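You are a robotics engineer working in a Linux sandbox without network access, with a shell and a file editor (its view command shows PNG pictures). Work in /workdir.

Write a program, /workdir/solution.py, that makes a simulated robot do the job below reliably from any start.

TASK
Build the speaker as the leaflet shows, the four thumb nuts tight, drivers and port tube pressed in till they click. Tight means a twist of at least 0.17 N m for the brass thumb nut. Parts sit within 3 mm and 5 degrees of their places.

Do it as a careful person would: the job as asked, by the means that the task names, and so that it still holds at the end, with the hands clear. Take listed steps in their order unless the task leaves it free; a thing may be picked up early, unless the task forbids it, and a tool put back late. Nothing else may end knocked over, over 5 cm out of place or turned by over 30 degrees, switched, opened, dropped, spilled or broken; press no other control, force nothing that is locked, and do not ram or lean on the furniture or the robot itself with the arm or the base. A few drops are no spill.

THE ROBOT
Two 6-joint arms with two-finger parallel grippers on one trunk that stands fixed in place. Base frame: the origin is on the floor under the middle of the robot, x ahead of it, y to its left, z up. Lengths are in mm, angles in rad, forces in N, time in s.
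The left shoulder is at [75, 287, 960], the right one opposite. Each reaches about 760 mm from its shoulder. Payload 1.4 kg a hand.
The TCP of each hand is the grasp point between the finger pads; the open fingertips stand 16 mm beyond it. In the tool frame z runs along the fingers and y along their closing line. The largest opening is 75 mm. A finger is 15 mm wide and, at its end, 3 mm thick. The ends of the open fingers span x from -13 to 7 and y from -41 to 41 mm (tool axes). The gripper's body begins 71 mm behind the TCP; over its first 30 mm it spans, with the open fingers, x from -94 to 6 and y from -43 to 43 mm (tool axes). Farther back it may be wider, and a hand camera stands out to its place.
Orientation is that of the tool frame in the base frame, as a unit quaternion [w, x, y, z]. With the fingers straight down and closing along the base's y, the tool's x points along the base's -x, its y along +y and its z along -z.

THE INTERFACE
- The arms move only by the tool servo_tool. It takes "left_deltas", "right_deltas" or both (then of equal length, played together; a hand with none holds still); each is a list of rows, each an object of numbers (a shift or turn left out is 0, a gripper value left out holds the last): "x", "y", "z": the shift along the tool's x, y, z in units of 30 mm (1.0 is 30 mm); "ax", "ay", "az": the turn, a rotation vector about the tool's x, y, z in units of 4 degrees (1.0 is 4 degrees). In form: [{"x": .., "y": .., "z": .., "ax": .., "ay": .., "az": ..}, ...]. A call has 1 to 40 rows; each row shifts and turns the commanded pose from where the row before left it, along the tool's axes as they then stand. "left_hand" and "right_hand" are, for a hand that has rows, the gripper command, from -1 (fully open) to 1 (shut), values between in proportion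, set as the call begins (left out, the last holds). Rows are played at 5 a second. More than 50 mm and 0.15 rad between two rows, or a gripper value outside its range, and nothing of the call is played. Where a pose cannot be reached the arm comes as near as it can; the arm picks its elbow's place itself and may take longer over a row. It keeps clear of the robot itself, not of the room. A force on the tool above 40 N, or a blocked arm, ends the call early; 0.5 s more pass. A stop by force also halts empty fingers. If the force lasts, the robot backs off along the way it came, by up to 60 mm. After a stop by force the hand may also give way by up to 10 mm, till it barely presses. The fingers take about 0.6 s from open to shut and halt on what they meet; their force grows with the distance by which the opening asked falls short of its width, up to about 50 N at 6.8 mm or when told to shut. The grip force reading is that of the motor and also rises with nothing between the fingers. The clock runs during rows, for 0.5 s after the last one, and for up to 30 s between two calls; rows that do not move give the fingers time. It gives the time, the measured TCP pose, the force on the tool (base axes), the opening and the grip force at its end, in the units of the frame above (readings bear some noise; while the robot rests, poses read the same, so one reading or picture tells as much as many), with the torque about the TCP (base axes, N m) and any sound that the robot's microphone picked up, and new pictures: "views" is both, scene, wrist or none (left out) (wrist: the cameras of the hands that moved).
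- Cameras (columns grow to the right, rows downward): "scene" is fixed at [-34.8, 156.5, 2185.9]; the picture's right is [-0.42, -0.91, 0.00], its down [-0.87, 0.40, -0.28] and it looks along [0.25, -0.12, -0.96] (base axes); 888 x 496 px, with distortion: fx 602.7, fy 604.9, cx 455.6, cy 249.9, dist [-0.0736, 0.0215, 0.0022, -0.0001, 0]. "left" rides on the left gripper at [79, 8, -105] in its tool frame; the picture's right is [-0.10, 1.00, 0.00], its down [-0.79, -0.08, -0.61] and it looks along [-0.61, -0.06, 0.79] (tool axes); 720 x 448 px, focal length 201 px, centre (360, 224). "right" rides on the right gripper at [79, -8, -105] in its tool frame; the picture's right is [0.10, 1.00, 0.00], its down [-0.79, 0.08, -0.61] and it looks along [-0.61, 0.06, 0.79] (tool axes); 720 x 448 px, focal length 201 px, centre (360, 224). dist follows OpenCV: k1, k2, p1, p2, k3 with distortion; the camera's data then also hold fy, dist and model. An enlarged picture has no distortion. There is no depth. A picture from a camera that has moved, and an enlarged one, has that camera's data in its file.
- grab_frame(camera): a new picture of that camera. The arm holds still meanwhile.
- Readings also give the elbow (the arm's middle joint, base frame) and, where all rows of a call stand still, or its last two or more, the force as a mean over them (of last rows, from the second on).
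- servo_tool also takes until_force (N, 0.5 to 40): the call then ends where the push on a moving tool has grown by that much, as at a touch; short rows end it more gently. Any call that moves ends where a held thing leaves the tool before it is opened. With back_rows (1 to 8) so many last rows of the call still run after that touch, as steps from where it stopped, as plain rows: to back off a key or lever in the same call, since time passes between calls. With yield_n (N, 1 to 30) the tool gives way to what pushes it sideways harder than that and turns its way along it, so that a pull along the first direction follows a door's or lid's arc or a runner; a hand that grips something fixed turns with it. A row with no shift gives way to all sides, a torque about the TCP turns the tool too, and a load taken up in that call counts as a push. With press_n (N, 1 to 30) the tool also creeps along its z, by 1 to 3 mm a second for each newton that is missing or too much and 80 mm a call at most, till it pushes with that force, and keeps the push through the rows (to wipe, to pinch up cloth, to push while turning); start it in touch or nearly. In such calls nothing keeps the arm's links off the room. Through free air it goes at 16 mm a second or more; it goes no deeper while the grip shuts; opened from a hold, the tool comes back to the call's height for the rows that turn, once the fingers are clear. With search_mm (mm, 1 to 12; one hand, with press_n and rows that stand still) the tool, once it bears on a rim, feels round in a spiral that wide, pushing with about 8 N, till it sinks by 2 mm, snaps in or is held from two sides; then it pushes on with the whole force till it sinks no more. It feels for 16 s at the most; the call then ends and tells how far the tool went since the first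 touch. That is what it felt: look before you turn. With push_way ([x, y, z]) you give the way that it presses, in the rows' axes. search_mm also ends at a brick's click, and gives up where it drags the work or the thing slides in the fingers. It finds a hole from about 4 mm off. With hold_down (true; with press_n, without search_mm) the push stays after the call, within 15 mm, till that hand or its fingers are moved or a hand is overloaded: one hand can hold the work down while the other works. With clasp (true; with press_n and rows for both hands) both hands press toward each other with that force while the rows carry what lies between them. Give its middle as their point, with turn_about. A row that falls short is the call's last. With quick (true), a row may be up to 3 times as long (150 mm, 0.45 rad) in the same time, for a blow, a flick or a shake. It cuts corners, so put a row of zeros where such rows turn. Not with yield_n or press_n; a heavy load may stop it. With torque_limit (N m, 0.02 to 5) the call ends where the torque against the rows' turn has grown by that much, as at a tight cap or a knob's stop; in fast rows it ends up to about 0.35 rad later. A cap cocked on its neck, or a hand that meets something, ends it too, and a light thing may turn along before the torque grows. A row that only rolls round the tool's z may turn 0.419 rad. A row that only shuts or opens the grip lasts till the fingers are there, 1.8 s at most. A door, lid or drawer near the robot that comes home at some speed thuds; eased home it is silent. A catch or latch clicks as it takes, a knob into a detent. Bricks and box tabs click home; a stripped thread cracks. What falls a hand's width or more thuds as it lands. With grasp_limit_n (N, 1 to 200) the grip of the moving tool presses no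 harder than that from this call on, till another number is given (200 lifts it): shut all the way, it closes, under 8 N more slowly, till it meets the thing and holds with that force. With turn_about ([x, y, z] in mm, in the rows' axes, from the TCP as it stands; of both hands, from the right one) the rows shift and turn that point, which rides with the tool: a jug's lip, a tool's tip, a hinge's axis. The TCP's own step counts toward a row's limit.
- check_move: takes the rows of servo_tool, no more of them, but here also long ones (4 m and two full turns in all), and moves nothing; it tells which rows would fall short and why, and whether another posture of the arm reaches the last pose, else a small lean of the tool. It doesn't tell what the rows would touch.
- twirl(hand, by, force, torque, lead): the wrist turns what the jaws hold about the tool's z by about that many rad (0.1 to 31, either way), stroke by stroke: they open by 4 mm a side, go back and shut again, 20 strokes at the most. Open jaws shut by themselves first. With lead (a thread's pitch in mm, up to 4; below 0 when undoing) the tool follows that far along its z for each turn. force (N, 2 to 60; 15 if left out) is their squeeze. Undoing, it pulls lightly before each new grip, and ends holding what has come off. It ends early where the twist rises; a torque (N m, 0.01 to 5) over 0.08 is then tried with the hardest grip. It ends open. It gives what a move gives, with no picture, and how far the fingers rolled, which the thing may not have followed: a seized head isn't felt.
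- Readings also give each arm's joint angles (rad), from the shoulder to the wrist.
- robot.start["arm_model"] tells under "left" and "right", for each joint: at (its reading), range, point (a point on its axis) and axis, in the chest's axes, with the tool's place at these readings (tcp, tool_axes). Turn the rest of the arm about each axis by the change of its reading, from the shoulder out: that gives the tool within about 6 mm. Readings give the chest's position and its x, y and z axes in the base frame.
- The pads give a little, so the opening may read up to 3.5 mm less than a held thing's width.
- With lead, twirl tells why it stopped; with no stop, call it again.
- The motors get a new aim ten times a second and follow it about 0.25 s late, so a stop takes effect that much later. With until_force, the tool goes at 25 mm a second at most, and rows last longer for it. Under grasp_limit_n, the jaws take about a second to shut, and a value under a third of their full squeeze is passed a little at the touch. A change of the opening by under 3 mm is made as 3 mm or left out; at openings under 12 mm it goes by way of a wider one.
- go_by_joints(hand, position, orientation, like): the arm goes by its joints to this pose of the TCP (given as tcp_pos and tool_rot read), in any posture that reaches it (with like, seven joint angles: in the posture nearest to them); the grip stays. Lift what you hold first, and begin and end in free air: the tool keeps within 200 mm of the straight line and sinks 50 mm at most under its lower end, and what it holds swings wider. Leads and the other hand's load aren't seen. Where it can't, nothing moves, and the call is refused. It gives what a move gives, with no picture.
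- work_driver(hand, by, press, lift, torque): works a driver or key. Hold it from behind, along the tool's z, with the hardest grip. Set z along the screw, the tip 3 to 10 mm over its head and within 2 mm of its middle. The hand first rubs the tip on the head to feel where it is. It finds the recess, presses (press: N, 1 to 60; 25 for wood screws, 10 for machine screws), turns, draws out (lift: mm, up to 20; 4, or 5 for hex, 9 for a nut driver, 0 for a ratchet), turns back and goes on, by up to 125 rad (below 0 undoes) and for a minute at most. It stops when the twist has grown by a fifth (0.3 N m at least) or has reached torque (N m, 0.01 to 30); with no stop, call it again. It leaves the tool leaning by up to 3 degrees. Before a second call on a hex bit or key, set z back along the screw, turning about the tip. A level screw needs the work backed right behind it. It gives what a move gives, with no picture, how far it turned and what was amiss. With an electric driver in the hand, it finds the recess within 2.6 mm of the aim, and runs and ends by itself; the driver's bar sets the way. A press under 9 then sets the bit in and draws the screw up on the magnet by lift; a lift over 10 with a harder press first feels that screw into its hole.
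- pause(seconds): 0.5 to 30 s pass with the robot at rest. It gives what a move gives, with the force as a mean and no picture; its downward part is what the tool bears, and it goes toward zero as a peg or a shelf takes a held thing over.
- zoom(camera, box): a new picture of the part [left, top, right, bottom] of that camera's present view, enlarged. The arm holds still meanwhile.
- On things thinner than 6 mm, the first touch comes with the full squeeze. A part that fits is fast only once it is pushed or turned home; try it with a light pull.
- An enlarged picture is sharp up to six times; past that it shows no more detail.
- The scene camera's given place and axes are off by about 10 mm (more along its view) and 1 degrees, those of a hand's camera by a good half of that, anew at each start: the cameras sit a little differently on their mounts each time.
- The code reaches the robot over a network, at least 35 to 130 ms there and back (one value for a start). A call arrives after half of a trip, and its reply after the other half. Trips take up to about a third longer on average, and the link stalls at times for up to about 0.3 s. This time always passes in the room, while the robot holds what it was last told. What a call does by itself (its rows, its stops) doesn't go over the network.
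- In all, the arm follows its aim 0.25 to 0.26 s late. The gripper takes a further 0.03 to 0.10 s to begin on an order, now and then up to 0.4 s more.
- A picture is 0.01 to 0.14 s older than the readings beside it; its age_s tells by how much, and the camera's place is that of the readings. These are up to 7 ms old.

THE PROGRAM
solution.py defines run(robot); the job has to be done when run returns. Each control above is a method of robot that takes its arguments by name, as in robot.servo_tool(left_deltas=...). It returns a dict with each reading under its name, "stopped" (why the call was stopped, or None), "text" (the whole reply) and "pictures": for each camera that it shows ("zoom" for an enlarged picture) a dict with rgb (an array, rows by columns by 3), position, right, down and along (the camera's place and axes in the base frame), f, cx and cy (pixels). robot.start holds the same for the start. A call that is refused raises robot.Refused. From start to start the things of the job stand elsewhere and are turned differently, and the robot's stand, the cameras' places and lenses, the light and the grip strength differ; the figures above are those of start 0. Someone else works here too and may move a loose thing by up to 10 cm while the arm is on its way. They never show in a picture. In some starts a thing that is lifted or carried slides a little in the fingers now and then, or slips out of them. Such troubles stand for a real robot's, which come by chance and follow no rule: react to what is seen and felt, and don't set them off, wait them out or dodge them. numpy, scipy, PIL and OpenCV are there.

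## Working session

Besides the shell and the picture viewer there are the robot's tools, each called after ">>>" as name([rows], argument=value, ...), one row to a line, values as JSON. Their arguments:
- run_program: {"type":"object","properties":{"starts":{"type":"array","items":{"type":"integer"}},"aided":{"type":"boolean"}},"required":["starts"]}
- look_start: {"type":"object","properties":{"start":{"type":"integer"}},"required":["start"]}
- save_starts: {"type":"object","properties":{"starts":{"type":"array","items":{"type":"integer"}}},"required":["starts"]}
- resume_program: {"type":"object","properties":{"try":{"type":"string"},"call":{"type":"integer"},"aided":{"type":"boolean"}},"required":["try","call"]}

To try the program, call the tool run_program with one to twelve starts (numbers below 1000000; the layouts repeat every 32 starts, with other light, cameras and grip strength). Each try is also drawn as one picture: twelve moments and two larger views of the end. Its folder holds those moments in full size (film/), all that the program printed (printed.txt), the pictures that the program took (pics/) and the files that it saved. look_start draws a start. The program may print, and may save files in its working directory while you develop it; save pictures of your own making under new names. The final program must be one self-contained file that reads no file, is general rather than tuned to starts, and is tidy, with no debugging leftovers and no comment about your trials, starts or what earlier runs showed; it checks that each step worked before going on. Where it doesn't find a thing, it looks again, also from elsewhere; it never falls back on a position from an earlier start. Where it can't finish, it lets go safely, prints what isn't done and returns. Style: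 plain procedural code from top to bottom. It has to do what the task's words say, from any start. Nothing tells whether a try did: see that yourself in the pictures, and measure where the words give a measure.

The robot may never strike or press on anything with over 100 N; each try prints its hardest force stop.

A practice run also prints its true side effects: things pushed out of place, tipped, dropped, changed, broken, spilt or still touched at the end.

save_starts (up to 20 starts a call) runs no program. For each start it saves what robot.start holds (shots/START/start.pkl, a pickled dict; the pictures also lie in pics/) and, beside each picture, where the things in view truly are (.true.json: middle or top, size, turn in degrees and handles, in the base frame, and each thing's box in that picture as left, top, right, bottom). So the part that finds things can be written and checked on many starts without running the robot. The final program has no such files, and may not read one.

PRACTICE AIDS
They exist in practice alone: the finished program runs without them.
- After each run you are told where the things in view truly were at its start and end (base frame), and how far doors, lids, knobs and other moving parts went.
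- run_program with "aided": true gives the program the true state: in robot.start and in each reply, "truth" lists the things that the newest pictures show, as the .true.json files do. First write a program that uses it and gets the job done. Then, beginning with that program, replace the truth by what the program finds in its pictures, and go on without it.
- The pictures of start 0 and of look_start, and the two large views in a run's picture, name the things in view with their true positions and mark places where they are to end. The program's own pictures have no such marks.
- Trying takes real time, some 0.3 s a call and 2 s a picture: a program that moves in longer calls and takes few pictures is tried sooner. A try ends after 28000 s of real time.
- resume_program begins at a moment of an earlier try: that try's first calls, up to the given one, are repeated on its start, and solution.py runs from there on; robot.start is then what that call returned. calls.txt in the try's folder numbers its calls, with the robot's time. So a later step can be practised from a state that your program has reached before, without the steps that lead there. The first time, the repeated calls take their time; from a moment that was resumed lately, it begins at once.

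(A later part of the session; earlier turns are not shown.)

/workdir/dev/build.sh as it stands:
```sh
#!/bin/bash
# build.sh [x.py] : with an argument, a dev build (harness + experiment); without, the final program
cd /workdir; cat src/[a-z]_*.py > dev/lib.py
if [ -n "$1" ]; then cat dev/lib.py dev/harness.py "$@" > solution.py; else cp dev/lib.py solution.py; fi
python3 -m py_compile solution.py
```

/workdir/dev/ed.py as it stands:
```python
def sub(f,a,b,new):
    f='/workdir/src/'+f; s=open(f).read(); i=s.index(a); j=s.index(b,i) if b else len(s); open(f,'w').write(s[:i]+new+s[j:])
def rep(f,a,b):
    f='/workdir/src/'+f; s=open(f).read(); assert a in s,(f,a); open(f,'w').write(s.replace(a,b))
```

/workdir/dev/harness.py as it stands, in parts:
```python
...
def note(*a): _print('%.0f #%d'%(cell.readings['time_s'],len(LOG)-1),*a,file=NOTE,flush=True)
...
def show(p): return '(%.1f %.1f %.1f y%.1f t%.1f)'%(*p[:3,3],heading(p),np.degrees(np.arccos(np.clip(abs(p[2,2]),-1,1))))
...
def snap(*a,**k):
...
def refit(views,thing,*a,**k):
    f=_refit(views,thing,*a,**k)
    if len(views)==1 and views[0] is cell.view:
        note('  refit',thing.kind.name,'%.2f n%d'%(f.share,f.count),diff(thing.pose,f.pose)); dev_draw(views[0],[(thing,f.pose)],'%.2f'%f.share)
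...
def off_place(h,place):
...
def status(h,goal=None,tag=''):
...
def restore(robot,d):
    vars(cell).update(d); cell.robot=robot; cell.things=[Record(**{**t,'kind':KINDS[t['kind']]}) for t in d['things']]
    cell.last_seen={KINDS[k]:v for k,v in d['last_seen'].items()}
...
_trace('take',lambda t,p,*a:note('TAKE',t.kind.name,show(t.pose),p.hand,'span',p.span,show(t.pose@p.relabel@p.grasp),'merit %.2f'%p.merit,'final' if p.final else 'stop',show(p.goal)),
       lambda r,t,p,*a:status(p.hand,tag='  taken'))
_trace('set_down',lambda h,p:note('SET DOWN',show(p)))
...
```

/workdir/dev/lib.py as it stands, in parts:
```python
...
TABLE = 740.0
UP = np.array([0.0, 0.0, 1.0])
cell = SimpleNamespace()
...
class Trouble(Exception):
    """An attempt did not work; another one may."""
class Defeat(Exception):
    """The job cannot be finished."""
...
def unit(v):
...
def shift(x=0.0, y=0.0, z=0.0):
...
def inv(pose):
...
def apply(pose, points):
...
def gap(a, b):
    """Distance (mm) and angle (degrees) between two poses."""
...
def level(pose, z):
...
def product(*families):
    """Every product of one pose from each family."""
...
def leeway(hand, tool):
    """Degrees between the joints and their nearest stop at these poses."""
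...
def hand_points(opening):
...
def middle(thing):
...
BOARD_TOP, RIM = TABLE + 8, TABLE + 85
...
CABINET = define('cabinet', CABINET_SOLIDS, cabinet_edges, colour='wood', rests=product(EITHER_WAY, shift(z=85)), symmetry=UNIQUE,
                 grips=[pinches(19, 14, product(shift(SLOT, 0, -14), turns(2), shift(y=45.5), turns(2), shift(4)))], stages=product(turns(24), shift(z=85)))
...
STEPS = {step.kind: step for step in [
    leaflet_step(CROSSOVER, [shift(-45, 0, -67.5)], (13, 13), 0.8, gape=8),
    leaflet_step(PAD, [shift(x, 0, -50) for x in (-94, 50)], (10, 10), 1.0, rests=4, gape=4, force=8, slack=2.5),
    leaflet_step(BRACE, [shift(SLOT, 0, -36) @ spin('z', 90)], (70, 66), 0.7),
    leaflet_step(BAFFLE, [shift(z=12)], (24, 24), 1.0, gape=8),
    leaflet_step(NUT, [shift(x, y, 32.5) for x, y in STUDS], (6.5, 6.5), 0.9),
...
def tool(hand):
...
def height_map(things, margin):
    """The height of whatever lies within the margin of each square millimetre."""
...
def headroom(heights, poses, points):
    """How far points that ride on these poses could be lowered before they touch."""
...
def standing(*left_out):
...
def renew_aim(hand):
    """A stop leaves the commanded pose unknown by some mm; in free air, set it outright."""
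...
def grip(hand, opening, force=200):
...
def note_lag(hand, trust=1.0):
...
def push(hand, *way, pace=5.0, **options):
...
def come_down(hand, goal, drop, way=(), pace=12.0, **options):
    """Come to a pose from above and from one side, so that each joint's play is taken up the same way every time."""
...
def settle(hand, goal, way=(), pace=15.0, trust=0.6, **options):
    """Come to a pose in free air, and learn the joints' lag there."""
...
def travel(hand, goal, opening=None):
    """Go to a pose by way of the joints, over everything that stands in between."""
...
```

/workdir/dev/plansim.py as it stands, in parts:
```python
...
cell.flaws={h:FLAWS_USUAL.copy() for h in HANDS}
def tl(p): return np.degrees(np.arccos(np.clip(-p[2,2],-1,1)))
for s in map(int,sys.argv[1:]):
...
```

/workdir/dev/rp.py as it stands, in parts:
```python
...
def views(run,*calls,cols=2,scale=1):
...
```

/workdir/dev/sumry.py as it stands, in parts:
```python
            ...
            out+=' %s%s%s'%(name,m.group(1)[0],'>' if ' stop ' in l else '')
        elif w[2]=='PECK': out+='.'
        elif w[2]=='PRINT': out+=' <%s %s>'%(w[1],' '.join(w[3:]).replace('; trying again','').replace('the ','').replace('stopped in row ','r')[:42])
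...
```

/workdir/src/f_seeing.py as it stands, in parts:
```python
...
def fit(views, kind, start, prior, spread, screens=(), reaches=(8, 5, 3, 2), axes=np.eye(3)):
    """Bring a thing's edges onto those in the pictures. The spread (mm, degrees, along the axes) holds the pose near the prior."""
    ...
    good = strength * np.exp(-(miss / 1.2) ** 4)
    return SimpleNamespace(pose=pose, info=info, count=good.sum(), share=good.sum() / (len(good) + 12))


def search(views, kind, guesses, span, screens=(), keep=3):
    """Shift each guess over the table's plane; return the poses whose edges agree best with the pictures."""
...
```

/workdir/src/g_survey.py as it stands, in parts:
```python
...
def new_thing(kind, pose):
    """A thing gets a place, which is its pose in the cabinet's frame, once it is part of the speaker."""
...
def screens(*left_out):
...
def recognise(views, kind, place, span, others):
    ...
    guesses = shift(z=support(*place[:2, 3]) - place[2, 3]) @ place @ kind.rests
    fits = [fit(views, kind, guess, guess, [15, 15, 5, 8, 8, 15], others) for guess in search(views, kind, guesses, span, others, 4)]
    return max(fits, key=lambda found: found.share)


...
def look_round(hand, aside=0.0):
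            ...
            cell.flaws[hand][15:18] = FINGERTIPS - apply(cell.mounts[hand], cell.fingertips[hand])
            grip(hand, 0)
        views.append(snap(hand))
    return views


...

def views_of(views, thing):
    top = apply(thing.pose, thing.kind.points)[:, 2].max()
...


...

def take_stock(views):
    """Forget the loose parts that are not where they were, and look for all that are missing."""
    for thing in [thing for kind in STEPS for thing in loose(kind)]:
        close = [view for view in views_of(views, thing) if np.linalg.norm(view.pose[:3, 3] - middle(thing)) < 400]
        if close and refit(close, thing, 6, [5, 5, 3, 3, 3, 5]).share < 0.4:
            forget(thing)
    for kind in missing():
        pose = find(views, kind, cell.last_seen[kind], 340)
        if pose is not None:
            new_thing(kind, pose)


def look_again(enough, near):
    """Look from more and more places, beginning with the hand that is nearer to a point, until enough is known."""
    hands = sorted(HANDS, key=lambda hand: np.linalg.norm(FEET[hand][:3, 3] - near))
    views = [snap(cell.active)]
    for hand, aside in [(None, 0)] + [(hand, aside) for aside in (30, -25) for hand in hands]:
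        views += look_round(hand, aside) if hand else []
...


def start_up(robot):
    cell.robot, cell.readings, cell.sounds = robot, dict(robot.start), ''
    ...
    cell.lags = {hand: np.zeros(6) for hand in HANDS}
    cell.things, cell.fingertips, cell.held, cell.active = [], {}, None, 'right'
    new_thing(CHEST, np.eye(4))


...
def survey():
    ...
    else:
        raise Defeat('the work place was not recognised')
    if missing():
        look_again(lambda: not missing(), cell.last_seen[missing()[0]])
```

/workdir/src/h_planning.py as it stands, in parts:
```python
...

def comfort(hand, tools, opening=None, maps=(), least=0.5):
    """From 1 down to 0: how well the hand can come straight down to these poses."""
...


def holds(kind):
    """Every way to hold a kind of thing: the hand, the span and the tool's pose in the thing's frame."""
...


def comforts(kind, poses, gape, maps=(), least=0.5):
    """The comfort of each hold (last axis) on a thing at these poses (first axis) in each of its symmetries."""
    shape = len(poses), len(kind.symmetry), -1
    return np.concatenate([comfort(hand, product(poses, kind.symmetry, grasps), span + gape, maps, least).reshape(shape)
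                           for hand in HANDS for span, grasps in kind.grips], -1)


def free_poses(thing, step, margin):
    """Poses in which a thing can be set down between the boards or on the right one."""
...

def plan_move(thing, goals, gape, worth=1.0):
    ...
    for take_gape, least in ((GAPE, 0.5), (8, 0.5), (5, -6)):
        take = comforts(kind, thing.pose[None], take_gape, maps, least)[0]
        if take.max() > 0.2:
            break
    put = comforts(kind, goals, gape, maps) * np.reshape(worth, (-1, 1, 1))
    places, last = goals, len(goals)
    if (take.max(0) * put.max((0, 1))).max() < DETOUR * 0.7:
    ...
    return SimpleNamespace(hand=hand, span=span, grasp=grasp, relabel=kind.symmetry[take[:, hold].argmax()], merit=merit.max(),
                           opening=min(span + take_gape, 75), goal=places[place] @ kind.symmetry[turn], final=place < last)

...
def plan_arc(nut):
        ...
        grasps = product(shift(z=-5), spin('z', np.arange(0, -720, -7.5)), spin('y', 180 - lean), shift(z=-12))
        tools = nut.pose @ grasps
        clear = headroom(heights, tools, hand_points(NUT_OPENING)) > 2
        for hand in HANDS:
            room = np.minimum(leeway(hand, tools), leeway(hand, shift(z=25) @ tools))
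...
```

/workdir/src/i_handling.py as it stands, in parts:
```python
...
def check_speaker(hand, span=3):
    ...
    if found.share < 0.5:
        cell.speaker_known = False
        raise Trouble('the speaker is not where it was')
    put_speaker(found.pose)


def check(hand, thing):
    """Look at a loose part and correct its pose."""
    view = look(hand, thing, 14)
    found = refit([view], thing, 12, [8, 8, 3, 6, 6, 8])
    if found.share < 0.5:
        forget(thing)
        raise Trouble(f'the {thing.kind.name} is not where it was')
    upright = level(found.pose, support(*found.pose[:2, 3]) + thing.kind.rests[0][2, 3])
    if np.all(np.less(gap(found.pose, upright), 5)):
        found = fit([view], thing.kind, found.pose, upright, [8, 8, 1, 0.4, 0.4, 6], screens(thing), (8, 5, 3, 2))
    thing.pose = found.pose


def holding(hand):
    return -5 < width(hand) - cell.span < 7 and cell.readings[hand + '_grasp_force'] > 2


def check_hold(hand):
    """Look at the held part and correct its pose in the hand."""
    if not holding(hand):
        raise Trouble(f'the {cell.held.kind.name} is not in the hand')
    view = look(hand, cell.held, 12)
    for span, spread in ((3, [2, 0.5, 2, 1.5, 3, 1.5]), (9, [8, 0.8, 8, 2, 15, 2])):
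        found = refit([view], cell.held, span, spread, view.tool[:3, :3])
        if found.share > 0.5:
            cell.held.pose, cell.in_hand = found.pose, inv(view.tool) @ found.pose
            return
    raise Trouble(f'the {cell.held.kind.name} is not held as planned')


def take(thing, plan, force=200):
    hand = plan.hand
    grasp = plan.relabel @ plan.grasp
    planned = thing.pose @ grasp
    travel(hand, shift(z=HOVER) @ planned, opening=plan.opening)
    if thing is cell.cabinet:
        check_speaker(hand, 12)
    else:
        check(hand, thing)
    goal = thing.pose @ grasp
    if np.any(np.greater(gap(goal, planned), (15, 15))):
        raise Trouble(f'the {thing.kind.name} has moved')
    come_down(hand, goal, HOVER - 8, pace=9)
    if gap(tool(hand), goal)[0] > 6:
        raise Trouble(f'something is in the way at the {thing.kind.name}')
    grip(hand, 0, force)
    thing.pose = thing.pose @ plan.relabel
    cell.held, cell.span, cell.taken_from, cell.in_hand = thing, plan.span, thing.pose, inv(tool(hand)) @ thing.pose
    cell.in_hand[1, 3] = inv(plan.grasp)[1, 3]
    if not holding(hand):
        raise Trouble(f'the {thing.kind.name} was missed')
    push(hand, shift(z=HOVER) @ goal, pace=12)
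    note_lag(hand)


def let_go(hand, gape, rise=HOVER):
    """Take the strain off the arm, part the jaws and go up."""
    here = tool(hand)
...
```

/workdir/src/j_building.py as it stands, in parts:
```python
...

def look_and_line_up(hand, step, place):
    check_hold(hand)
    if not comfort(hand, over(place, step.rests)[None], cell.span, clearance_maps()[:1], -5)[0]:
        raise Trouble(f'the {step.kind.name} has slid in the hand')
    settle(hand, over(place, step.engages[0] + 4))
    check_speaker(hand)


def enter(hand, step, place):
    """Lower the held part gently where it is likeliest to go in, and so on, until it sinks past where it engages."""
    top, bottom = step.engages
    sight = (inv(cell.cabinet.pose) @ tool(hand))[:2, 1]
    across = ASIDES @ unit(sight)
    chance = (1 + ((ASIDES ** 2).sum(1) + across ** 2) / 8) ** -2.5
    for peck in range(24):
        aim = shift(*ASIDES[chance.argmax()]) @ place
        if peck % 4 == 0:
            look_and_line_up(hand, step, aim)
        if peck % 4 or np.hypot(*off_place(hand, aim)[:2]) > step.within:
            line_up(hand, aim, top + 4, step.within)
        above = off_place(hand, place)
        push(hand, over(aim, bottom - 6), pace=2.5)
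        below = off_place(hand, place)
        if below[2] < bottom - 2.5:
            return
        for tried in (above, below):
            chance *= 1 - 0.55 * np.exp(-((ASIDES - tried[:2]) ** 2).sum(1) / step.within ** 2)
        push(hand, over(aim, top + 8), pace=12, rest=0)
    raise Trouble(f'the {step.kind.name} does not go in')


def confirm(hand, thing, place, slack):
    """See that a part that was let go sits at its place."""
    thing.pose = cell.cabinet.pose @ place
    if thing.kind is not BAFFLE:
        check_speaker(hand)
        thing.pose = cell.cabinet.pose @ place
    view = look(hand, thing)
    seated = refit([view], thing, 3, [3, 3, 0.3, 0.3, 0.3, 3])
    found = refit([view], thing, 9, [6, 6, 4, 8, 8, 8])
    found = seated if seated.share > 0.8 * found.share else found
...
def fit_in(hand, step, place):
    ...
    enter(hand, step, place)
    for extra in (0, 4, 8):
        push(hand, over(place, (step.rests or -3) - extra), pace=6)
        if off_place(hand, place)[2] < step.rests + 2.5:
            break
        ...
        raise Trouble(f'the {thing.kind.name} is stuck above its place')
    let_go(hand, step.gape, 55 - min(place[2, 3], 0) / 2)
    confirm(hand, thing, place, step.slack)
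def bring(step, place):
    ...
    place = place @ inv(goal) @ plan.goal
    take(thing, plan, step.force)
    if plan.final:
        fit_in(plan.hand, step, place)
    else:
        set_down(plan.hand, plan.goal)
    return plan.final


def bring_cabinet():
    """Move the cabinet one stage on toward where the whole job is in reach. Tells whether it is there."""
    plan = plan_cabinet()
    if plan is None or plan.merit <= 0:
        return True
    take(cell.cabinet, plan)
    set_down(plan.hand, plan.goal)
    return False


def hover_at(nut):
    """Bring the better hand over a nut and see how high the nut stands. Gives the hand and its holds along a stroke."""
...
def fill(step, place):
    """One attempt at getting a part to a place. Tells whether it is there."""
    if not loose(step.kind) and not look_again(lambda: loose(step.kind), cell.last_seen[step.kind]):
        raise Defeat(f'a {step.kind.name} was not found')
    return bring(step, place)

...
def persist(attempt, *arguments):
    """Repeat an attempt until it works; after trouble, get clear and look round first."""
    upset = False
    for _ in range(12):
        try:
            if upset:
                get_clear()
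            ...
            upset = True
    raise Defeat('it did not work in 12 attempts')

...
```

```bash
cd /workdir/dev && python3 - <<'E'
from ed import *
# ---- seeing
rep('f_seeing.py',"count=good.sum(), share=good.sum() / (len(good) + 12))","shown=len(good), count=good.sum(), share=good.sum() / (len(good) + 12))")

# ---- survey
rep('g_survey.py','''    fits = [fit(views, kind, guess, guess, [15, 15, 5, 8, 8, 15], others) for guess in search(views, kind, guesses, span, others, 4)]
    return max(fits, key=lambda found: found.share)
''','''    guesses = search(views, kind, guesses, span, others, 4) + search(views, kind, guesses[:1], span, others, 1)
    fits = [fit(views, kind, guess, guess, [15, 15, 5, 8, 8, 15], others) for guess in guesses]
    return max(fits, key=lambda found: found.share + 0.04 * (found.pose[2, 2] > 0.98))
''')
sub('g_survey.py','def take_stock(views):','def look_again(','''def take_stock(views):
    """Follow the loose parts, forget those that are not where they were, and look for all that are missing."""
    for thing in [thing for kind in STEPS for thing in loose(kind)]:
        close = [view for view in views_of(views, thing) if np.linalg.norm(view.pose[:3, 3] - middle(thing)) < 330]
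        if close:
            found = refit(close, thing, 12, [8, 8, 1, 1, 1, 6])
            if found.shown > 30 and found.count < 0.4 * found.shown:
                forget(thing)
            elif found.share > 0.55 and gap(found.pose, thing.pose)[0] > 3:
                thing.pose = found.pose
    for kind in missing():
        pose = find(views, kind, cell.last_seen[kind], 340)
        if pose is not None:
            new_thing(kind, pose)


''')
rep('g_survey.py','''def views_of(views, thing):''','''def level_speaker():
    """Drop the slight lean that close looks have added up to."""
    mark = landmark()
    put_speaker(level(mark.pose, support(*mark.pose[:2, 3]) + RIM - TABLE + mark.place[2, 3]))


def views_of(views, thing):''')
rep('g_survey.py',"    cell.things, cell.fingertips, cell.held, cell.active = [], {}, None, 'right'\n","    cell.things, cell.fingertips, cell.held, cell.active, cell.bad_grasps = [], {}, None, 'right', []\n")
rep('g_survey.py','''        raise Defeat('the work place was not recognised')
    if missing():
        look_again(lambda: not missing(), cell.last_seen[missing()[0]])
''','''        raise Defeat('the work place was not recognised')
    find_missing()
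''')
rep('g_survey.py','''def start_up(robot):''','''def find_missing():
    if missing():
        look_again(lambda: not missing(), cell.last_seen[missing()[0]])


def start_up(robot):''')

# ---- planning
sub('h_planning.py','def comfort(','def holds(','''def tilt_of(tools):
    return np.degrees(np.arccos(np.clip(-tools[..., 2, 2], -1, 1)))


def comfort(hand, tools, opening=None, maps=(), least=0.5):
    """From 1 down to 0: how well the hand can come straight down to these poses."""
    merit = np.zeros(len(tools))
    which = np.flatnonzero((tools[:, 2, 2] < -0.62) & (np.abs(tools[:, 2, 1]) < 0.36))
    joints = np.minimum(leeway(hand, tools[which]), leeway(hand, shift(z=HOVER) @ tools[which]))
    which, joints = which[joints > 0], joints[joints > 0]
    clear = which
    merit[which] = 0.0 if maps else 1.0
    for worth, heights in maps:
        clear = clear[headroom(heights, tools[clear], hand_points(opening)) > least]
        merit[clear] = worth
    merit[which] *= (1 - np.exp(-joints / 7)) * (1 - np.maximum(tilt_of(tools[which]) - 8, 0) / 100 - np.abs(tools[which, 2, 1]))
    return merit


''')
rep('h_planning.py','''def free_poses(''','''def hold_tools(kind, poses):
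    """The tool's poses that go with the comforts."""
    return product(poses, kind.symmetry, [grasp for _, _, grasp in holds(kind)]).reshape(len(poses), len(kind.symmetry), -1, 4, 4)


def takes(thing, gape, maps, least):
    """The merit of each hold on a thing where it lies: its comfort, the camera's view of the thing, and how it has worked so far."""
    merit = comforts(thing.kind, thing.pose[None], gape, maps, least)[0]
    tools = hold_tools(thing.kind, thing.pose[None])[0][merit > 0]
    eyes = apply(shift(z=HOVER) @ tools, cell.mounts['left'][:3, 3] * (1, 0, 1))
    sight = np.linspace(tools[:, :3, 3] + 10 * UP, eyes, 30).reshape(-1, 3)
    seen = (headroom(maps[0][1], shift(*sight.T), np.zeros((1, 3))) > 0).reshape(30, -1).all(0)
    failures = sum(np.less(np.transpose(gap(tools, bad)), (20, 25)).all(-1) for bad in cell.bad_grasps)
    merit[merit > 0] *= np.where(seen, 1, 0.4) * 0.5 ** failures
    return merit


def free_poses(''')
rep('h_planning.py','''        take = comforts(kind, thing.pose[None], take_gape, maps, least)[0]
        if take.max() > 0.2:
            break
    put = comforts(kind, goals, gape, maps) * np.reshape(worth, (-1, 1, 1))
''','''        take = takes(thing, take_gape, maps, least)
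        if take.max() > 0.15:
            break
    put = comforts(kind, goals, gape, maps) * np.reshape(worth, (-1, 1, 1))
    if kind is not CABINET:
        put *= np.clip((48 - tilt_of(hold_tools(kind, goals))) / 20, 0.15, 1)
''')
rep('h_planning.py',"opening=min(span + take_gape, 75), goal","opening=min(span + take_gape, 75), least=least, goal")
rep('h_planning.py','''        tools = nut.pose @ grasps
        clear = headroom(heights, tools, hand_points(NUT_OPENING)) > 2
''','''        tools = nut.pose @ grasps
        clear = headroom(heights, tools, hand_points(NUT_OPENING)) > 0
''')

# ---- handling
rep('i_handling.py','''        cell.speaker_known = False
        raise Trouble('the speaker is not where it was')
''','''        cell.speaker_known = find_speaker([snap(hand)])
        raise Trouble('the speaker is not where it was')
''')
sub('i_handling.py','def check(hand, thing):','def holding(','''def check(hand, thing):
    """Look closely at a loose part and correct its pose."""
    view = look(hand, thing, 14)
    found = refit([view], thing, 12, [8, 8, 3, 6, 6, 8])
    other = recognise([view], thing.kind, shift(*middle(thing)), 12, screens(thing))
    found = other if other.share > found.share + 0.06 else found
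    if found.shown < 25:
        return
    if found.count < 0.5 * found.shown + 3:
        forget(thing)
        raise Trouble(f'the {thing.kind.name} is not where it was')
    upright = level(found.pose, support(*found.pose[:2, 3]) + thing.kind.rests[0][2, 3])
    if np.all(np.less(gap(found.pose, upright), 5)):
        found = fit([view], thing.kind, found.pose, upright, [8, 8, 1, 0.4, 0.4, 6], screens(thing), (8, 5, 3, 2))
    thing.pose = found.pose


''')
sub('i_handling.py','def check_hold(hand):','def let_go(','''def check_hold(hand):
    """Look at the held part and correct its pose in the hand. Tells whether it was seen there."""
    if not holding(hand):
        raise Trouble(f'the {cell.held.kind.name} is not in the hand')
    view = look(hand, cell.held, 12)
    for span, spread in ((3, [2, 0.5, 2, 1.5, 3, 1.5]), (9, [8, 0.8, 8, 2, 15, 2])):
        found = refit([view], cell.held, span, spread, view.tool[:3, :3])
        if found.share > 0.5:
            cell.held.pose, cell.in_hand = found.pose, inv(view.tool) @ found.pose
            return True
    return False


def fits_between(hand, goal, opening, least, *left_out):
    """Whether the hand can still be at a pose that has changed since it was planned."""
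    return leeway(hand, goal) > -2 and headroom(height_map(standing(*left_out), 1), goal[None], hand_points(opening))[0] > least


def take(thing, plan, force=200):
    """Pick a thing up. Tells whether it did, which it does not where things have moved since the plan was made."""
    hand = plan.hand
    grasp = plan.relabel @ plan.grasp
    planned = thing.pose @ grasp
    travel(hand, shift(z=HOVER) @ planned, opening=plan.opening)
    known = len(missing())
    take_stock([snap(hand)])
    if thing not in cell.things or len(missing()) > known:
        return False
    if thing is cell.cabinet:
        check_speaker(hand, 12)
    else:
        check(hand, thing)
    goal = thing.pose @ grasp
    if np.any(np.greater(gap(goal, planned), (15, 15))):
        return False
    cell.bad_grasps.append(goal)
    if not fits_between(hand, goal, plan.opening, plan.least - 6, thing):
        return False
    come_down(hand, goal, HOVER - 8, pace=9)
    if gap(tool(hand), goal)[0] > 6:
        raise Trouble(f'something is in the way at the {thing.kind.name}')
    grip(hand, 0, force)
    thing.pose = thing.pose @ plan.relabel
    cell.held, cell.span, cell.taken_from, cell.in_hand = thing, plan.span, thing.pose, inv(tool(hand)) @ thing.pose
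    cell.in_hand[1, 3] = inv(plan.grasp)[1, 3]
    if not holding(hand):
        raise Trouble(f'the {thing.kind.name} was missed')
    push(hand, shift(z=HOVER) @ goal, pace=12)
    note_lag(hand)
    if not holding(hand):
        raise Trouble(f'the {thing.kind.name} has slipped out of the hand')
    return True


''')

# ---- building
sub('j_building.py','def look_and_line_up(','def confirm(','''def look_and_line_up(hand, step, place):
    if not check_hold(hand) or not fits_between(hand, over(place, step.rests), cell.span, -6):
        raise Trouble(f'the {step.kind.name} has slid in the hand')
    settle(hand, over(place, step.engages[0] + 4))
    check_speaker(hand)


def sink(hand, step, place):
    """Push a part that has engaged on down to where it rests. Tells whether it got there."""
    for extra in (0, 4, 8):
        push(hand, over(place, (step.rests or -3) - extra), pace=6)
        if off_place(hand, place)[2] < step.rests + 2.4:
            return True
        check_hold(hand)
    return False


def enter(hand, step, place):
    """Lower the held part gently where it is likeliest to go in, and so on, until it sinks to where it rests."""
    top, bottom = step.engages
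    sight = (inv(cell.cabinet.pose) @ tool(hand))[:2, 1]
    across = ASIDES @ unit(sight)
    chance = (1 + ((ASIDES ** 2).sum(1) + across ** 2) / 8) ** -2.5
    for peck in range(24):
        aim = shift(*ASIDES[chance.argmax()]) @ place
        if peck % 4 == 0:
            look_and_line_up(hand, step, aim)
        if peck % 4 or np.hypot(*off_place(hand, aim)[:2]) > step.within:
            line_up(hand, aim, top + 4, step.within)
        above = off_place(hand, place)
        push(hand, over(aim, bottom - 6), pace=2.5)
        below = off_place(hand, place)
        if below[2] < bottom - 2.5 and sink(hand, step, place):
            return
        if not holding(hand):
            break
        for tried in (above, below):
            chance *= 1 - 0.55 * np.exp(-((ASIDES - tried[:2]) ** 2).sum(1) / step.within ** 2)
        push(hand, over(aim, top + 8), pace=12, rest=0)
    raise Trouble(f'the {step.kind.name} does not go in')


''')
sub('j_building.py',"    for extra in (0, 4, 8):\n        push(hand, over(place, (step.rests or -3) - extra), pace=6)\n        if off_place(hand, place)[2] < step.rests + 2.5:","    let_go(hand, step.gape","")
rep('j_building.py','''    take(thing, plan, step.force)
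    if plan.final:
        fit_in(plan.hand, step, place)
    else:
        set_down(plan.hand, plan.goal)
    return plan.final
''','''    if not take(thing, plan, step.force):
        return False
    if plan.final:
        fit_in(plan.hand, step, place)
    else:
        set_down(plan.hand, plan.goal)
    cell.bad_grasps.pop()
    return plan.final
''')
rep('j_building.py','''    take(cell.cabinet, plan)
    set_down(plan.hand, plan.goal)
    return False
''','''    if take(cell.cabinet, plan):
        set_down(plan.hand, plan.goal)
        cell.bad_grasps.pop()
    return False
''')
sub('j_building.py','def hover_at(nut):','    grip(hand, 0)\n    for grasp in arc[1:9]','''def come_to_nut(hand, nut, grasp):
    travel(hand, shift(z=25) @ nut.pose @ grasp, opening=NUT_OPENING)
    check_speaker(hand, 8)
    if refit([look(hand, nut)], nut, 4, [3, 3, 2, 1, 1, 1]).share < 0.4:
        forget(nut)
        raise Trouble('a thumb nut is gone from its stud')
    settle(hand, nut.pose @ grasp)


def run_down(hand, nut, arc):
    """Turn a nut stroke by stroke until it bites. Its thread also gives a jolt as it catches, which does not count."""
    come_to_nut(hand, nut, arc[0])
    for _ in range(int(8 * 48 / len(arc))):
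        tools, to_go = nut.pose @ arc, nut.place[2, 3] - NUT_SEAT
        bites = push(hand, tools[0], *tools[::2], pace=32, opening=0, rest=0, quick=True, torque_limit=SNUG if to_go < 4.5 else 2.5 * SNUG)
        reached = gap(tools, tool(hand))[1].argmin()
        nut.place = shift(z=-min(reached / 48 * PITCH, to_go)) @ nut.place
        nut.pose = cell.cabinet.pose @ nut.place
        if bites:
            break
        push(hand, tools[reached], *tools[reached:0:-3], tools[0], pace=48, opening=NUT_OPENING, rest=0, quick=True)
    grip(hand, NUT_OPENING)
    push(hand, shift(z=25) @ tool(hand), pace=12, rest=0)
    renew_aim(hand)


def tighten(nut):
    """Run a nut down, then turn it on in small steps, reading the twist at rest. Tells whether it is tight."""
    hand, arc = plan_arc(nut)
    run_down(hand, nut, arc)
    come_to_nut(hand, nut, arc[0])
''')
rep('j_building.py','''    if not loose(step.kind) and not look_again(lambda: loose(step.kind), cell.last_seen[step.kind]):
        raise Defeat(f'a {step.kind.name} was not found')
''','''    find_missing()
    if not loose(step.kind):
        raise Defeat(f'a {step.kind.name} was not found')
''')
rep('j_building.py','''                upset = False
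            if attempt''','''                upset = False
            level_speaker()
            if attempt''')
rep('j_building.py','''    if plan is None or plan.merit <= 0:''','''    if plan is None or plan.merit <= 0:''')
rep('j_building.py','''    plan = plan_cabinet()
''','''    find_missing()
    plan = plan_cabinet()
''')
rep('g_survey.py','''        raise Defeat('the work place was not recognised')
    find_missing()
''','''        raise Defeat('the work place was not recognised')
''')
rep('j_building.py',"for _ in range(12):\n        try:\n            if upset","for _ in range(16):\n        try:\n            if upset")
rep('j_building.py',"it did not work in 12 attempts","it did not work in 16 attempts")
s=open('harness.py').read()
s=s.replace("lambda r,t,p,*a:status(p.hand,tag='  taken'))","lambda r,t,p,*a:status(p.hand,tag='  taken') if r else note('REPLAN'))\n_trace('push',lambda *a,**k:k.get('pace')==2.5 and note('PECK'))\n_trace('forget',lambda t:note('FORGET',t.kind.name,show(t.pose)))\n_trace('new_thing',after=lambda r,k,p:hasattr(cell,'last_seen') and note('FOUND',k.name,show(p)))")
s=s.replace("    vars(cell).update(d);","    cell.bad_grasps=[]; vars(cell).update(d);")
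s=s.replace("    if len(views)==1 and views[0] is cell.view:","    if len(views)==1 and views[0] is cell.view and (views[0].f>250 or f.count<0.6*f.shown or gap(f.pose,thing.pose)[0]>3):")
open('harness.py','w').write(s)
s=open('sumry.py').read()
s=s.replace("        elif w[2]=='PECK'","        elif w[2]=='REPLAN': out+='~'\n        elif w[2]=='FORGET': out+=' (%s lost %s)'%(w[1],l.split('FORGET ')[1].split(' (')[0].split()[-1][:2].upper())\n        elif w[2]=='LOOK': out+=' L'\n        elif w[2]=='PECK'")
open('sumry.py','w').write(s)
s=open('plansim.py').read()
s=s.replace("def tl(p)","cell.bad_grasps=[]; cell.mounts={'left':shift(79,8,-105)}\ndef tl(p)")
open('plansim.py','w').write(s)
E
cd /workdir; dev/build.sh dev/x0.py; cd dev; (OMP_NUM_THREADS=1 python3 plansim.py 0 2 4 6 8 10 12 14 16 18 20 22 24 26 28 30 > /tmp/p0.txt 2>&1 &  OMP_NUM_THREADS=1 python3 plansim.py 1 3 5 7 9 11 13 15 17 19 21 23 25 27 29 31 > /tmp/p1.txt 2>&1; wait); sort -n /tmp/p0.txt /tmp/p1.txt
```

```text
                           ~~~~~~~~~~~~~~~~~~~~~~~~~~~~~~~~~~~~~~~~~~~~~~~~~~~~~~~~~~~~~~~~~~~~~~~~~~~~~~~~~~~~~~^^^^^^^
                  ~~~~~~~~~^^^^^^^^^^^^^^^^^^^^^^
    plans.append((plan_move(t,goal[None],st.gape),t))
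    return np.concatenate([comfort(hand, product(poses, kind.symmetry, grasps), span + gape, maps, least).reshape(shape)
    there = comforts(kind, stops, GAPE, maps)
  File "/workdir/dev/lib.py", line 1188, in comforts
  File "/workdir/dev/lib.py", line 1235, in plan_move
  File "/workdir/dev/plansim.py", line 24, in <module>
 0 [l7 0.91>(321 78 -90)] CRl21(7) PAl14(3)l7(9) BRl7(9) BAl7(9) NUr7(9)r29(5)r7(9)r7>l7(8) r32/0 r32/0 l32/0 l33/0 WOr29(5)r7(9) TWr15(7) TUr44>r7(9) 5s
Traceback (most recent call last):
ValueError: cannot reshape array of size 0 into shape (0,1,newaxis)
 1 [r7 0.99>(316 -23 -90)] CRl14(6) PAl7(3)l7(9) BRl7(9) BAl7(9) NUr7(9)r7(9)r7(9)r22(6) r32/0 l32/0 r33/0 l32/0 WOr7(9)r7(9) TWr7(8) TUr44>r7(9) 4s
 2 [l7 0.96>(372 80 -120)] CRl14(6) PAl0(3)l7(9) BRl7(9) BAl14(8) NUr7(9)r15>l7(9)r7(9)r15>l7(9) r32/0 l33/0 l32/0 l32/0 WOr7>l22(7)r7(8) TWr22(6) TUr12>r45>r7(9) 8s
 3 [l7 0.98>(325 56 -90)] CRl14(6) PAl7(3)l7(9) BRl7(9) BAl14(8) NUr7(9)r29(5)r7(9)r0>l22(6) l33/0 r32/0 r33/0 l33/0 WOr22(6)r7(9) TWr15(8) TUr4>r45>r7(9) 7s
 4 [r7 0.91>(328 34 -90)] CRl21(7) PAl14(3)l6(9) BRl7(9) BAl7(9) NUr7(7)r22(6)r7(9)r29(4) r32/0 l33/0 l32/0 r32/0 WOr14(7)r7(9) TWr7(9) TUr44>r7(9) 5s
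 5 [r7 0.81>(355 -92 105)] CRl21(3) PAr21(2)l7(9) BRl6(8) BAl0(7) NUr7(9)r7(9)r7(9)r0>r40>r7(9) l32/0 r33/0 l32/0 r33/0 WOr14(7)r7(9) TWr7(9) TUr19>r45>r7(9) 9s
 6 [l14 0.81>(393 6 -75)] CRl21(7) PAl7(3)l14(8) BRl7(9) BAl7(9) NUl4>r7(9)r7(6)r7(9)r0>r32>l7(9) l32/0 r30/10 l32/0 r32/0 WOr7(7)r29(5) TWr7(8) TUr4>r45>r7(9) 12s
 7 [r14 0.83>(320 -15 -90)] CRl14(6) PAl7(3)l7(9) BRl7(9) BAl7(9) NUr7(9)r7(8)r7(9)r14(6) r32/0 l32/0 r33/0 l32/0 WOr7(8)r7(9) TWr7(9) TUr44>r7(9) 4s
 8 [l7 0.75>(474 88 -120)] CRl27(3) PAl0(3)l7(9) BRl14(8) BAl21(7) NUr22(7)r7>l7(8)r22(7)r9>l22(5) r30/10 l30/10 l17/29 l32/0 WOr29>l7(8)r29(5) TWl7(7) TUr45>l7(8) 7s
 9 [r7 0.99>(343 -62 -75)] CRl21(7) PAl7(3)l6(8) BRl7(9) BAl14(8) NUr14(8)r7(8)r15(8)r29(5) r32/0 l32/0 r33/0 l32/0 WOr7(9)r7(9) TWr22(7) TUr4>r45>r7(9) 5s
11 [r27 0.58>(409 28 -90)] CRl21(6) PAl7(3)l7(9) BRl7(9) BAl27(5) NUr7(9)r29(5)r7(9)r37(1) l32/0 r32/0 r32/0 l32/0 WOr29(3)r22(7) TWr22(6) TUr2>r44>r7(9) 4s
13 [l14 0.73>(390 88 -135)] CRl21(7) PAl14(3)l7(9) BRl7(9) BAl14(8) NUr7(9)r0>l7(9)r7(9)r7>l15(8) l32/0 r32/0 l32/0 l30/10 WOr22>l7(9)r7(8) TWr29(5) TUr44>r7(9) 7s
15 [l14 0.54>(435 88 -135)] CRl0>l21(7) PAl14(3)l7(9) BRl7(9) BAl21(7) NUr7(9)r7>l15(8)r32>r7(9)r0>r32>l22(6) l31/10 r32/0 l18/29 l32/0 WOr29>l7(8)r22(6) TWr29(4) TUr44>r7(9) 11s
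17  CRl21(7) PAl7(3)l14(6) BRl7(9) BAl7(8) NUr7(8)r7(8)r7(9)r22(5) r32/0 l32/0 r32/0 l32/0 WOr7(7)r7(9) TWr7(9) TUr2>r45>r7(9) 3s
19 [r21 0.62>(365 28 -90)] CRl14(6) PAl7(3)l7(9) BRl7(9) BAl21(7) NUr7(9)r22(5)r7(9)r37(2) l33/0 r32/0 l32/0 r33/0 WOr37(2)r7(9) TWr37(2) TUr44>r7(9) 5s
21 [r7 0.99>(388 -107 180)] CRr14(6) PAr14(3)l14(8) BRl27(5) BAl27(6) NUr7(9)r22(6)r7(9)r7(8) r20/29 r33/0 r26/20 r32/0 WOr7(8)r7(9) TWr7(9) TUr4>r45>r7(9) 4s
23 [r7 0.98>(399 -77 -75)] CRl21(7) PAl7(3)l7>r7(9) BRl6(6) BAl27(5) NUr7(9)r7(9)r15(8)r29(5) l32/0 r31/0 r33/0 l33/0 WOr29(5)r7(9) TWr7(9) TUr19>r45>r7(9) 5s
25 [r14 0.82>(414 3 -90)] CRl14(2) PAl7(3)l14(8) BRl7(8) BAl27(5) NUr7(9)r29(5)r25>r7(9)r25>r37(2) l32/0 r33/0 r32/0 l32/0 WOr29(4)r22(7) TWr7(7) TUr12>r45>r7(9) 8s
27 [r7 0.98>(326 -61 -90)] CRl21(5) PAl7(3)l14(8) BRl7(9) BAl14(8) NUr7(9)r7(9)r7(9)r29(2) r32/0 l32/0 l32/0 r33/0 WOr7(8)r7(9) TWr7(9) TUr2>r44>r7(9) 6s
29 [l7 0.96>(421 138 -120)] CRl14(6) PAl0(3)l7(9) BRl7(9) BAl7(9) NUr7(9)l7(7)r7(9)r39>r0>l7(8) l31/10 r31/10 l32/0 l32/0 WOl7(9)r29(5) TWl22(6) TUr44>l7(9) 13s
31 [l7 0.98>(328 69 -90)] CRl7>l21(7) PAl7(3)l7(9) BRl7(9) BAl14(8) NUr29(4)r29(5)r7(9)r29>l7(9) l32/0 r32/0 l33/0 r32/0 WOr22(6)r7(9) TWr15(8) TUr44>r7(9) 7s
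```

```bash
cd /workdir/dev && python3 - <<'E'
from ed import *
rep('h_planning.py','''    shape = len(poses), len(kind.symmetry), -1
    return np.concatenate([comfort(hand, product(poses, kind.symmetry, grasps), span + gape, maps, least).reshape(shape)
                           for hand in HANDS for span, grasps in kind.grips], -1)
''','''    poses = product(poses, kind.symmetry)
    merit = [comfort(hand, product(poses, grasps), span + gape, maps, least).reshape(-1, len(kind.symmetry), len(grasps))
             for hand in HANDS for span, grasps in kind.grips]
    return np.concatenate(merit, -1)
''')
E
cd /workdir; dev/build.sh dev/x0.py; cd dev; (OMP_NUM_THREADS=1 python3 plansim.py 10 12 14 16 18 20 > /tmp/p0.txt 2>&1 &  OMP_NUM_THREADS=1 python3 plansim.py 22 24 26 28 30 > /tmp/p1.txt 2>&1; wait); sort -n /tmp/p0.txt /tmp/p1.txt; cat rp.py; ls ../runs | tr '\n' ' '
```

```text
10 [r0 0.91>(390 -107 -75)] CRl14(6) PAl14(3)l0>r7(9) BRl14(6) BAl34(2) NUr7(8)r30(2)r7(9)r7(8) r32/0 l32/0 l32/0 r32/0 WOr7(9)r7(9) TWr7(9) TUr44>r7(9) 6s
12 [l14 0.84>(363 29 -120)] CRl21(7) PAl0(3)l7(9) BRl7(9) BAl7(9) NUr7(9)r29(3)r7(9)? r32/0 r32/0 l32/0 WOr22(5)r7(9) TWr7(3) TUr4>r45>r7(9) 5s
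14 [l7 0.98>(379 123 -120)] CRl21(7) PAl0(3)l7(9) BRl7(9) BAl7(9) NUl0(6)l7(9)r7(9)r14>l7(9) l32/0 r31/0 l32/0 l32/0 WOl14(7)r14(7) TWl29(4) TUr4>l44>l7(9) 7s
16 [l7 0.91>(326 -22 -90)] CRl14(6) PAl14(3)l7(9) BRl7(9) BAl7(9) NUr7(9)r7(8)r7(9)r22(6) l32/0 r32/0 l32/0 r32/0 WOr7(9)r7(9) TWr7(9) TUr19>r45>r7(9) 5s
18 [l7 0.99>(325 73 -90)] CRl21(7) PAl0(3)l6(9) BRl7(9) BAl7(9) NUl0(5)r29(5)r7(9)r14>l0(9) l33/0 r32/0 r32/0 l32/0 WOr22(5)r7(9) TWr22(7) TUr12>r45>r7(9) 7s
20 [l7 0.96>(318 32 -90)] CRl14(6) PAl14(3)l7(9) BRl7(9) BAl7(9) NUr7(9)r22(6)r7(9)r29(5) l32/0 r32/0 r33/0 l32/0 WOr7(7)r7(9) TWr7(9) TUr4>r45>r7(9) 6s
22 [l7 0.97>(429 75 -90)] CRl21(7) PAl7(3)l7(9) BRl7(9) BAl14(8) NUr7(8)r7>l7(9)r7(9)r7>l7(9) r25/20 l32/0 l32/0 r31/0 WOr22>l7(9)r22(7) TWl7(9) TUr44>r15(8) 7s
24 [r27 0.62>(415 -69 -90)] CRl14(6) PAl7(3)l27(3) BRl21(5) BAl27(4) NUr7(9)r7(8)r29(3)r29(5) r31/0 l32/0 l31/10 r32/0 WOr22(6)r45>r7(9) TWr7(9) TUr19>r44>r7(9) 4s
26 [r7 0.98>(315 -77 -90)] CRl7>l14(6) PAl7(3)l14(7) BRl7(9) BAl14(8) NUr7(9)r15(8)r7(9)r7(9) r32/0 r33/0 l32/0 l32/0 WOr22(7)r7(9) TWr7(9) TUr2>r44>r7(9) 6s
28 [l7 0.99>(324 88 -90)] CRl7>l21(7) PAl7(3)l7(9) BRl7(9) BAl7(8) NUr7(9)r29(4)r22(5)r7>l7(9) r32/0 l33/0 r32/0 l33/0 WOr29(5)r7(9) TWr22(7) TUr44>r7(9) 7s
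30 [l7 0.97>(355 23 -75)] CRl21(7) PAl0(3)l7(9) BRl7(9) BAl7(9) NUr7(9)r7(7)r7(9)r29(5) l33/0 r31/0 l32/0 r32/0 WOl7(8)r7(9) TWr7(8) TUr44>r7(9) 3s
import pickle,glob,cv2,numpy as np
import lib
from lib import *
np.set_printoptions(precision=2, suppress=True, linewidth=220)
KINDS={k.name:k for k in list(vars(lib).values()) if isinstance(k,Record) and hasattr(k,'solids')}
_L={}
def log(run):
    if run not in _L:
        d=f'/workdir/runs/{run}'; L=pickle.load(open(d+'/log.pkl','rb'))
        files=sorted((f for f in glob.glob(d+'/pics/*.png') if not f.split('/')[-1].startswith('000')),key=lambda f:int(f.split('/')[-1].split('_')[0]))
        E=[(i,e) for i,e in enumerate(L) if e['name']!='start' and e['pics']]
        files=files[-len(E):] if E else []
        for (i,e),f in zip(E,files): e['file']=f; e['i']=i
        _L[run]=L,[e for i,e in E]
    return _L[run]
def picture(e):
    p=dict(list(e['pics'].values())[0]); p['rgb']=cv2.imread(e['file'])[:,:,::-1].copy(); return p
def thaw(d):
    d=pickle.loads(d); vars(cell).update(d); cell.things=[Record(**{**t,'kind':KINDS[t['kind']]}) for t in d['things']]
    cell.last_seen={KINDS[k]:v for k,v in d['last_seen'].items()}
    cell.boards=[t for t in cell.things if t.kind is BOARD]; cell.cabinet=([t for t in cell.things if t.kind is CABINET]+[None])[0]
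    cell.held=cell.things[d['heldi']] if d['heldi'] is not None else None
def restore(run,i): thaw(open(f'/workdir/runs/{run}/cp_%03d.pkl'%i,'rb').read())
def replay(run,i,world=True):
    """the view of call i, with the world as it was then"""
    e=log(run)[0][i]; h=e['kw']['camera']
    if world: thaw(e['world'])
    v=make_view(h,picture(e),e['state'][h+'_width']); v.tool=v.pose@inv(true_mount(h,cell.flaws[h]))
    if world and cell.held: cell.held.pose=v.tool@cell.in_hand
    return v
def draw(view,things,im=None,col=(0,255,0),rad=14,hide=False):
    if im is None:
        im=np.ascontiguousarray((np.exp(view.log)-12).clip(0,255).astype('uint8')[:,:,::-1])
        cv2.drawContours(im,cv2.findContours(view.free,cv2.RETR_LIST,cv2.CHAIN_APPROX_NONE)[0],-1,(160,60,0),1)
    for t in things:
        if t.kind.edges is None: continue
        for name,ed in visible_edges(view,t.kind,t.pose,screens(t) if hide else []):
            for q in to_pixels(view,apply(t.pose,ed[:,:3])): cv2.circle(im,(int((q[0]-.5)*16),int((q[1]-.5)*16)),rad,col,-1,cv2.LINE_AA,4)
    return im
def sheet(ims,cols=2,scale=1,name='a.png'):
    ims=[cv2.resize(i,None,fx=scale,fy=scale,interpolation=cv2.INTER_AREA) for i in ims]
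    while len(ims)%cols: ims.append(ims[0]*0)
    cv2.imwrite(name,np.vstack([np.hstack(ims[i:i+cols]) for i in range(0,len(ims),cols)]))
def show(p): return '(%.1f %.1f %.1f y%.1f t%.1f)'%(*p[:3,3],heading(p),np.degrees(np.arccos(np.clip(abs(p[2,2]),-1,1))))
def diff(a,b):
    t=twist_between(a,b); return '[%.1f %.1f %.1f|%.1f %.1f %.1f]'%(*t[:3],*np.degrees(t[3:]))
def views(run,*calls,cols=2,scale=1):
    ims=[]
    for i in calls:
        v=replay(run,i); im=draw(v,[t for t in cell.things if t.kind is not BOARD],hide=True); cv2.putText(im,str(i),(5,20),0,0.6,(255,255,0),2); ims.append(im)
    sheet(ims,cols,scale)
def calls(run,a,b):
    L=log(run)[0]
    for i in range(a,b+1):
        e=L[i]; s=e['state']
        if e['name']!='servo_tool': print(i,e['name']); continue
        h='left' if 'left_deltas' in e['kw'] else 'right'; cell.readings=s; cell.flaws=e['flaws']
        print(i,'%.1f'%s['time_s'],h[0],len(e['kw'][h+'_deltas']),show(tool(h)),'w',s[h+'_width'],'F',*np.round(s[h+'_force']),'T',*s[h+'_wrist_torque'],'STOP' if e['r']['stopped'] else '')
002_start1 004_start7 005_start7 006_start7 007_start15 008_start15 009_start21 010_start17 010_start4 011_start4 012_start0 012_start21 012_start24 013_start17 014_start17 015_start17 016_start17 017_start17 018_start17 019_start17 020_start17 021_start17 022_start17 023_start17 024_start17 025_start17 026_start17 027_start0 027_start17 028_start0 029_start0 030_start1 030_start14 030_start5 030_start8 
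```

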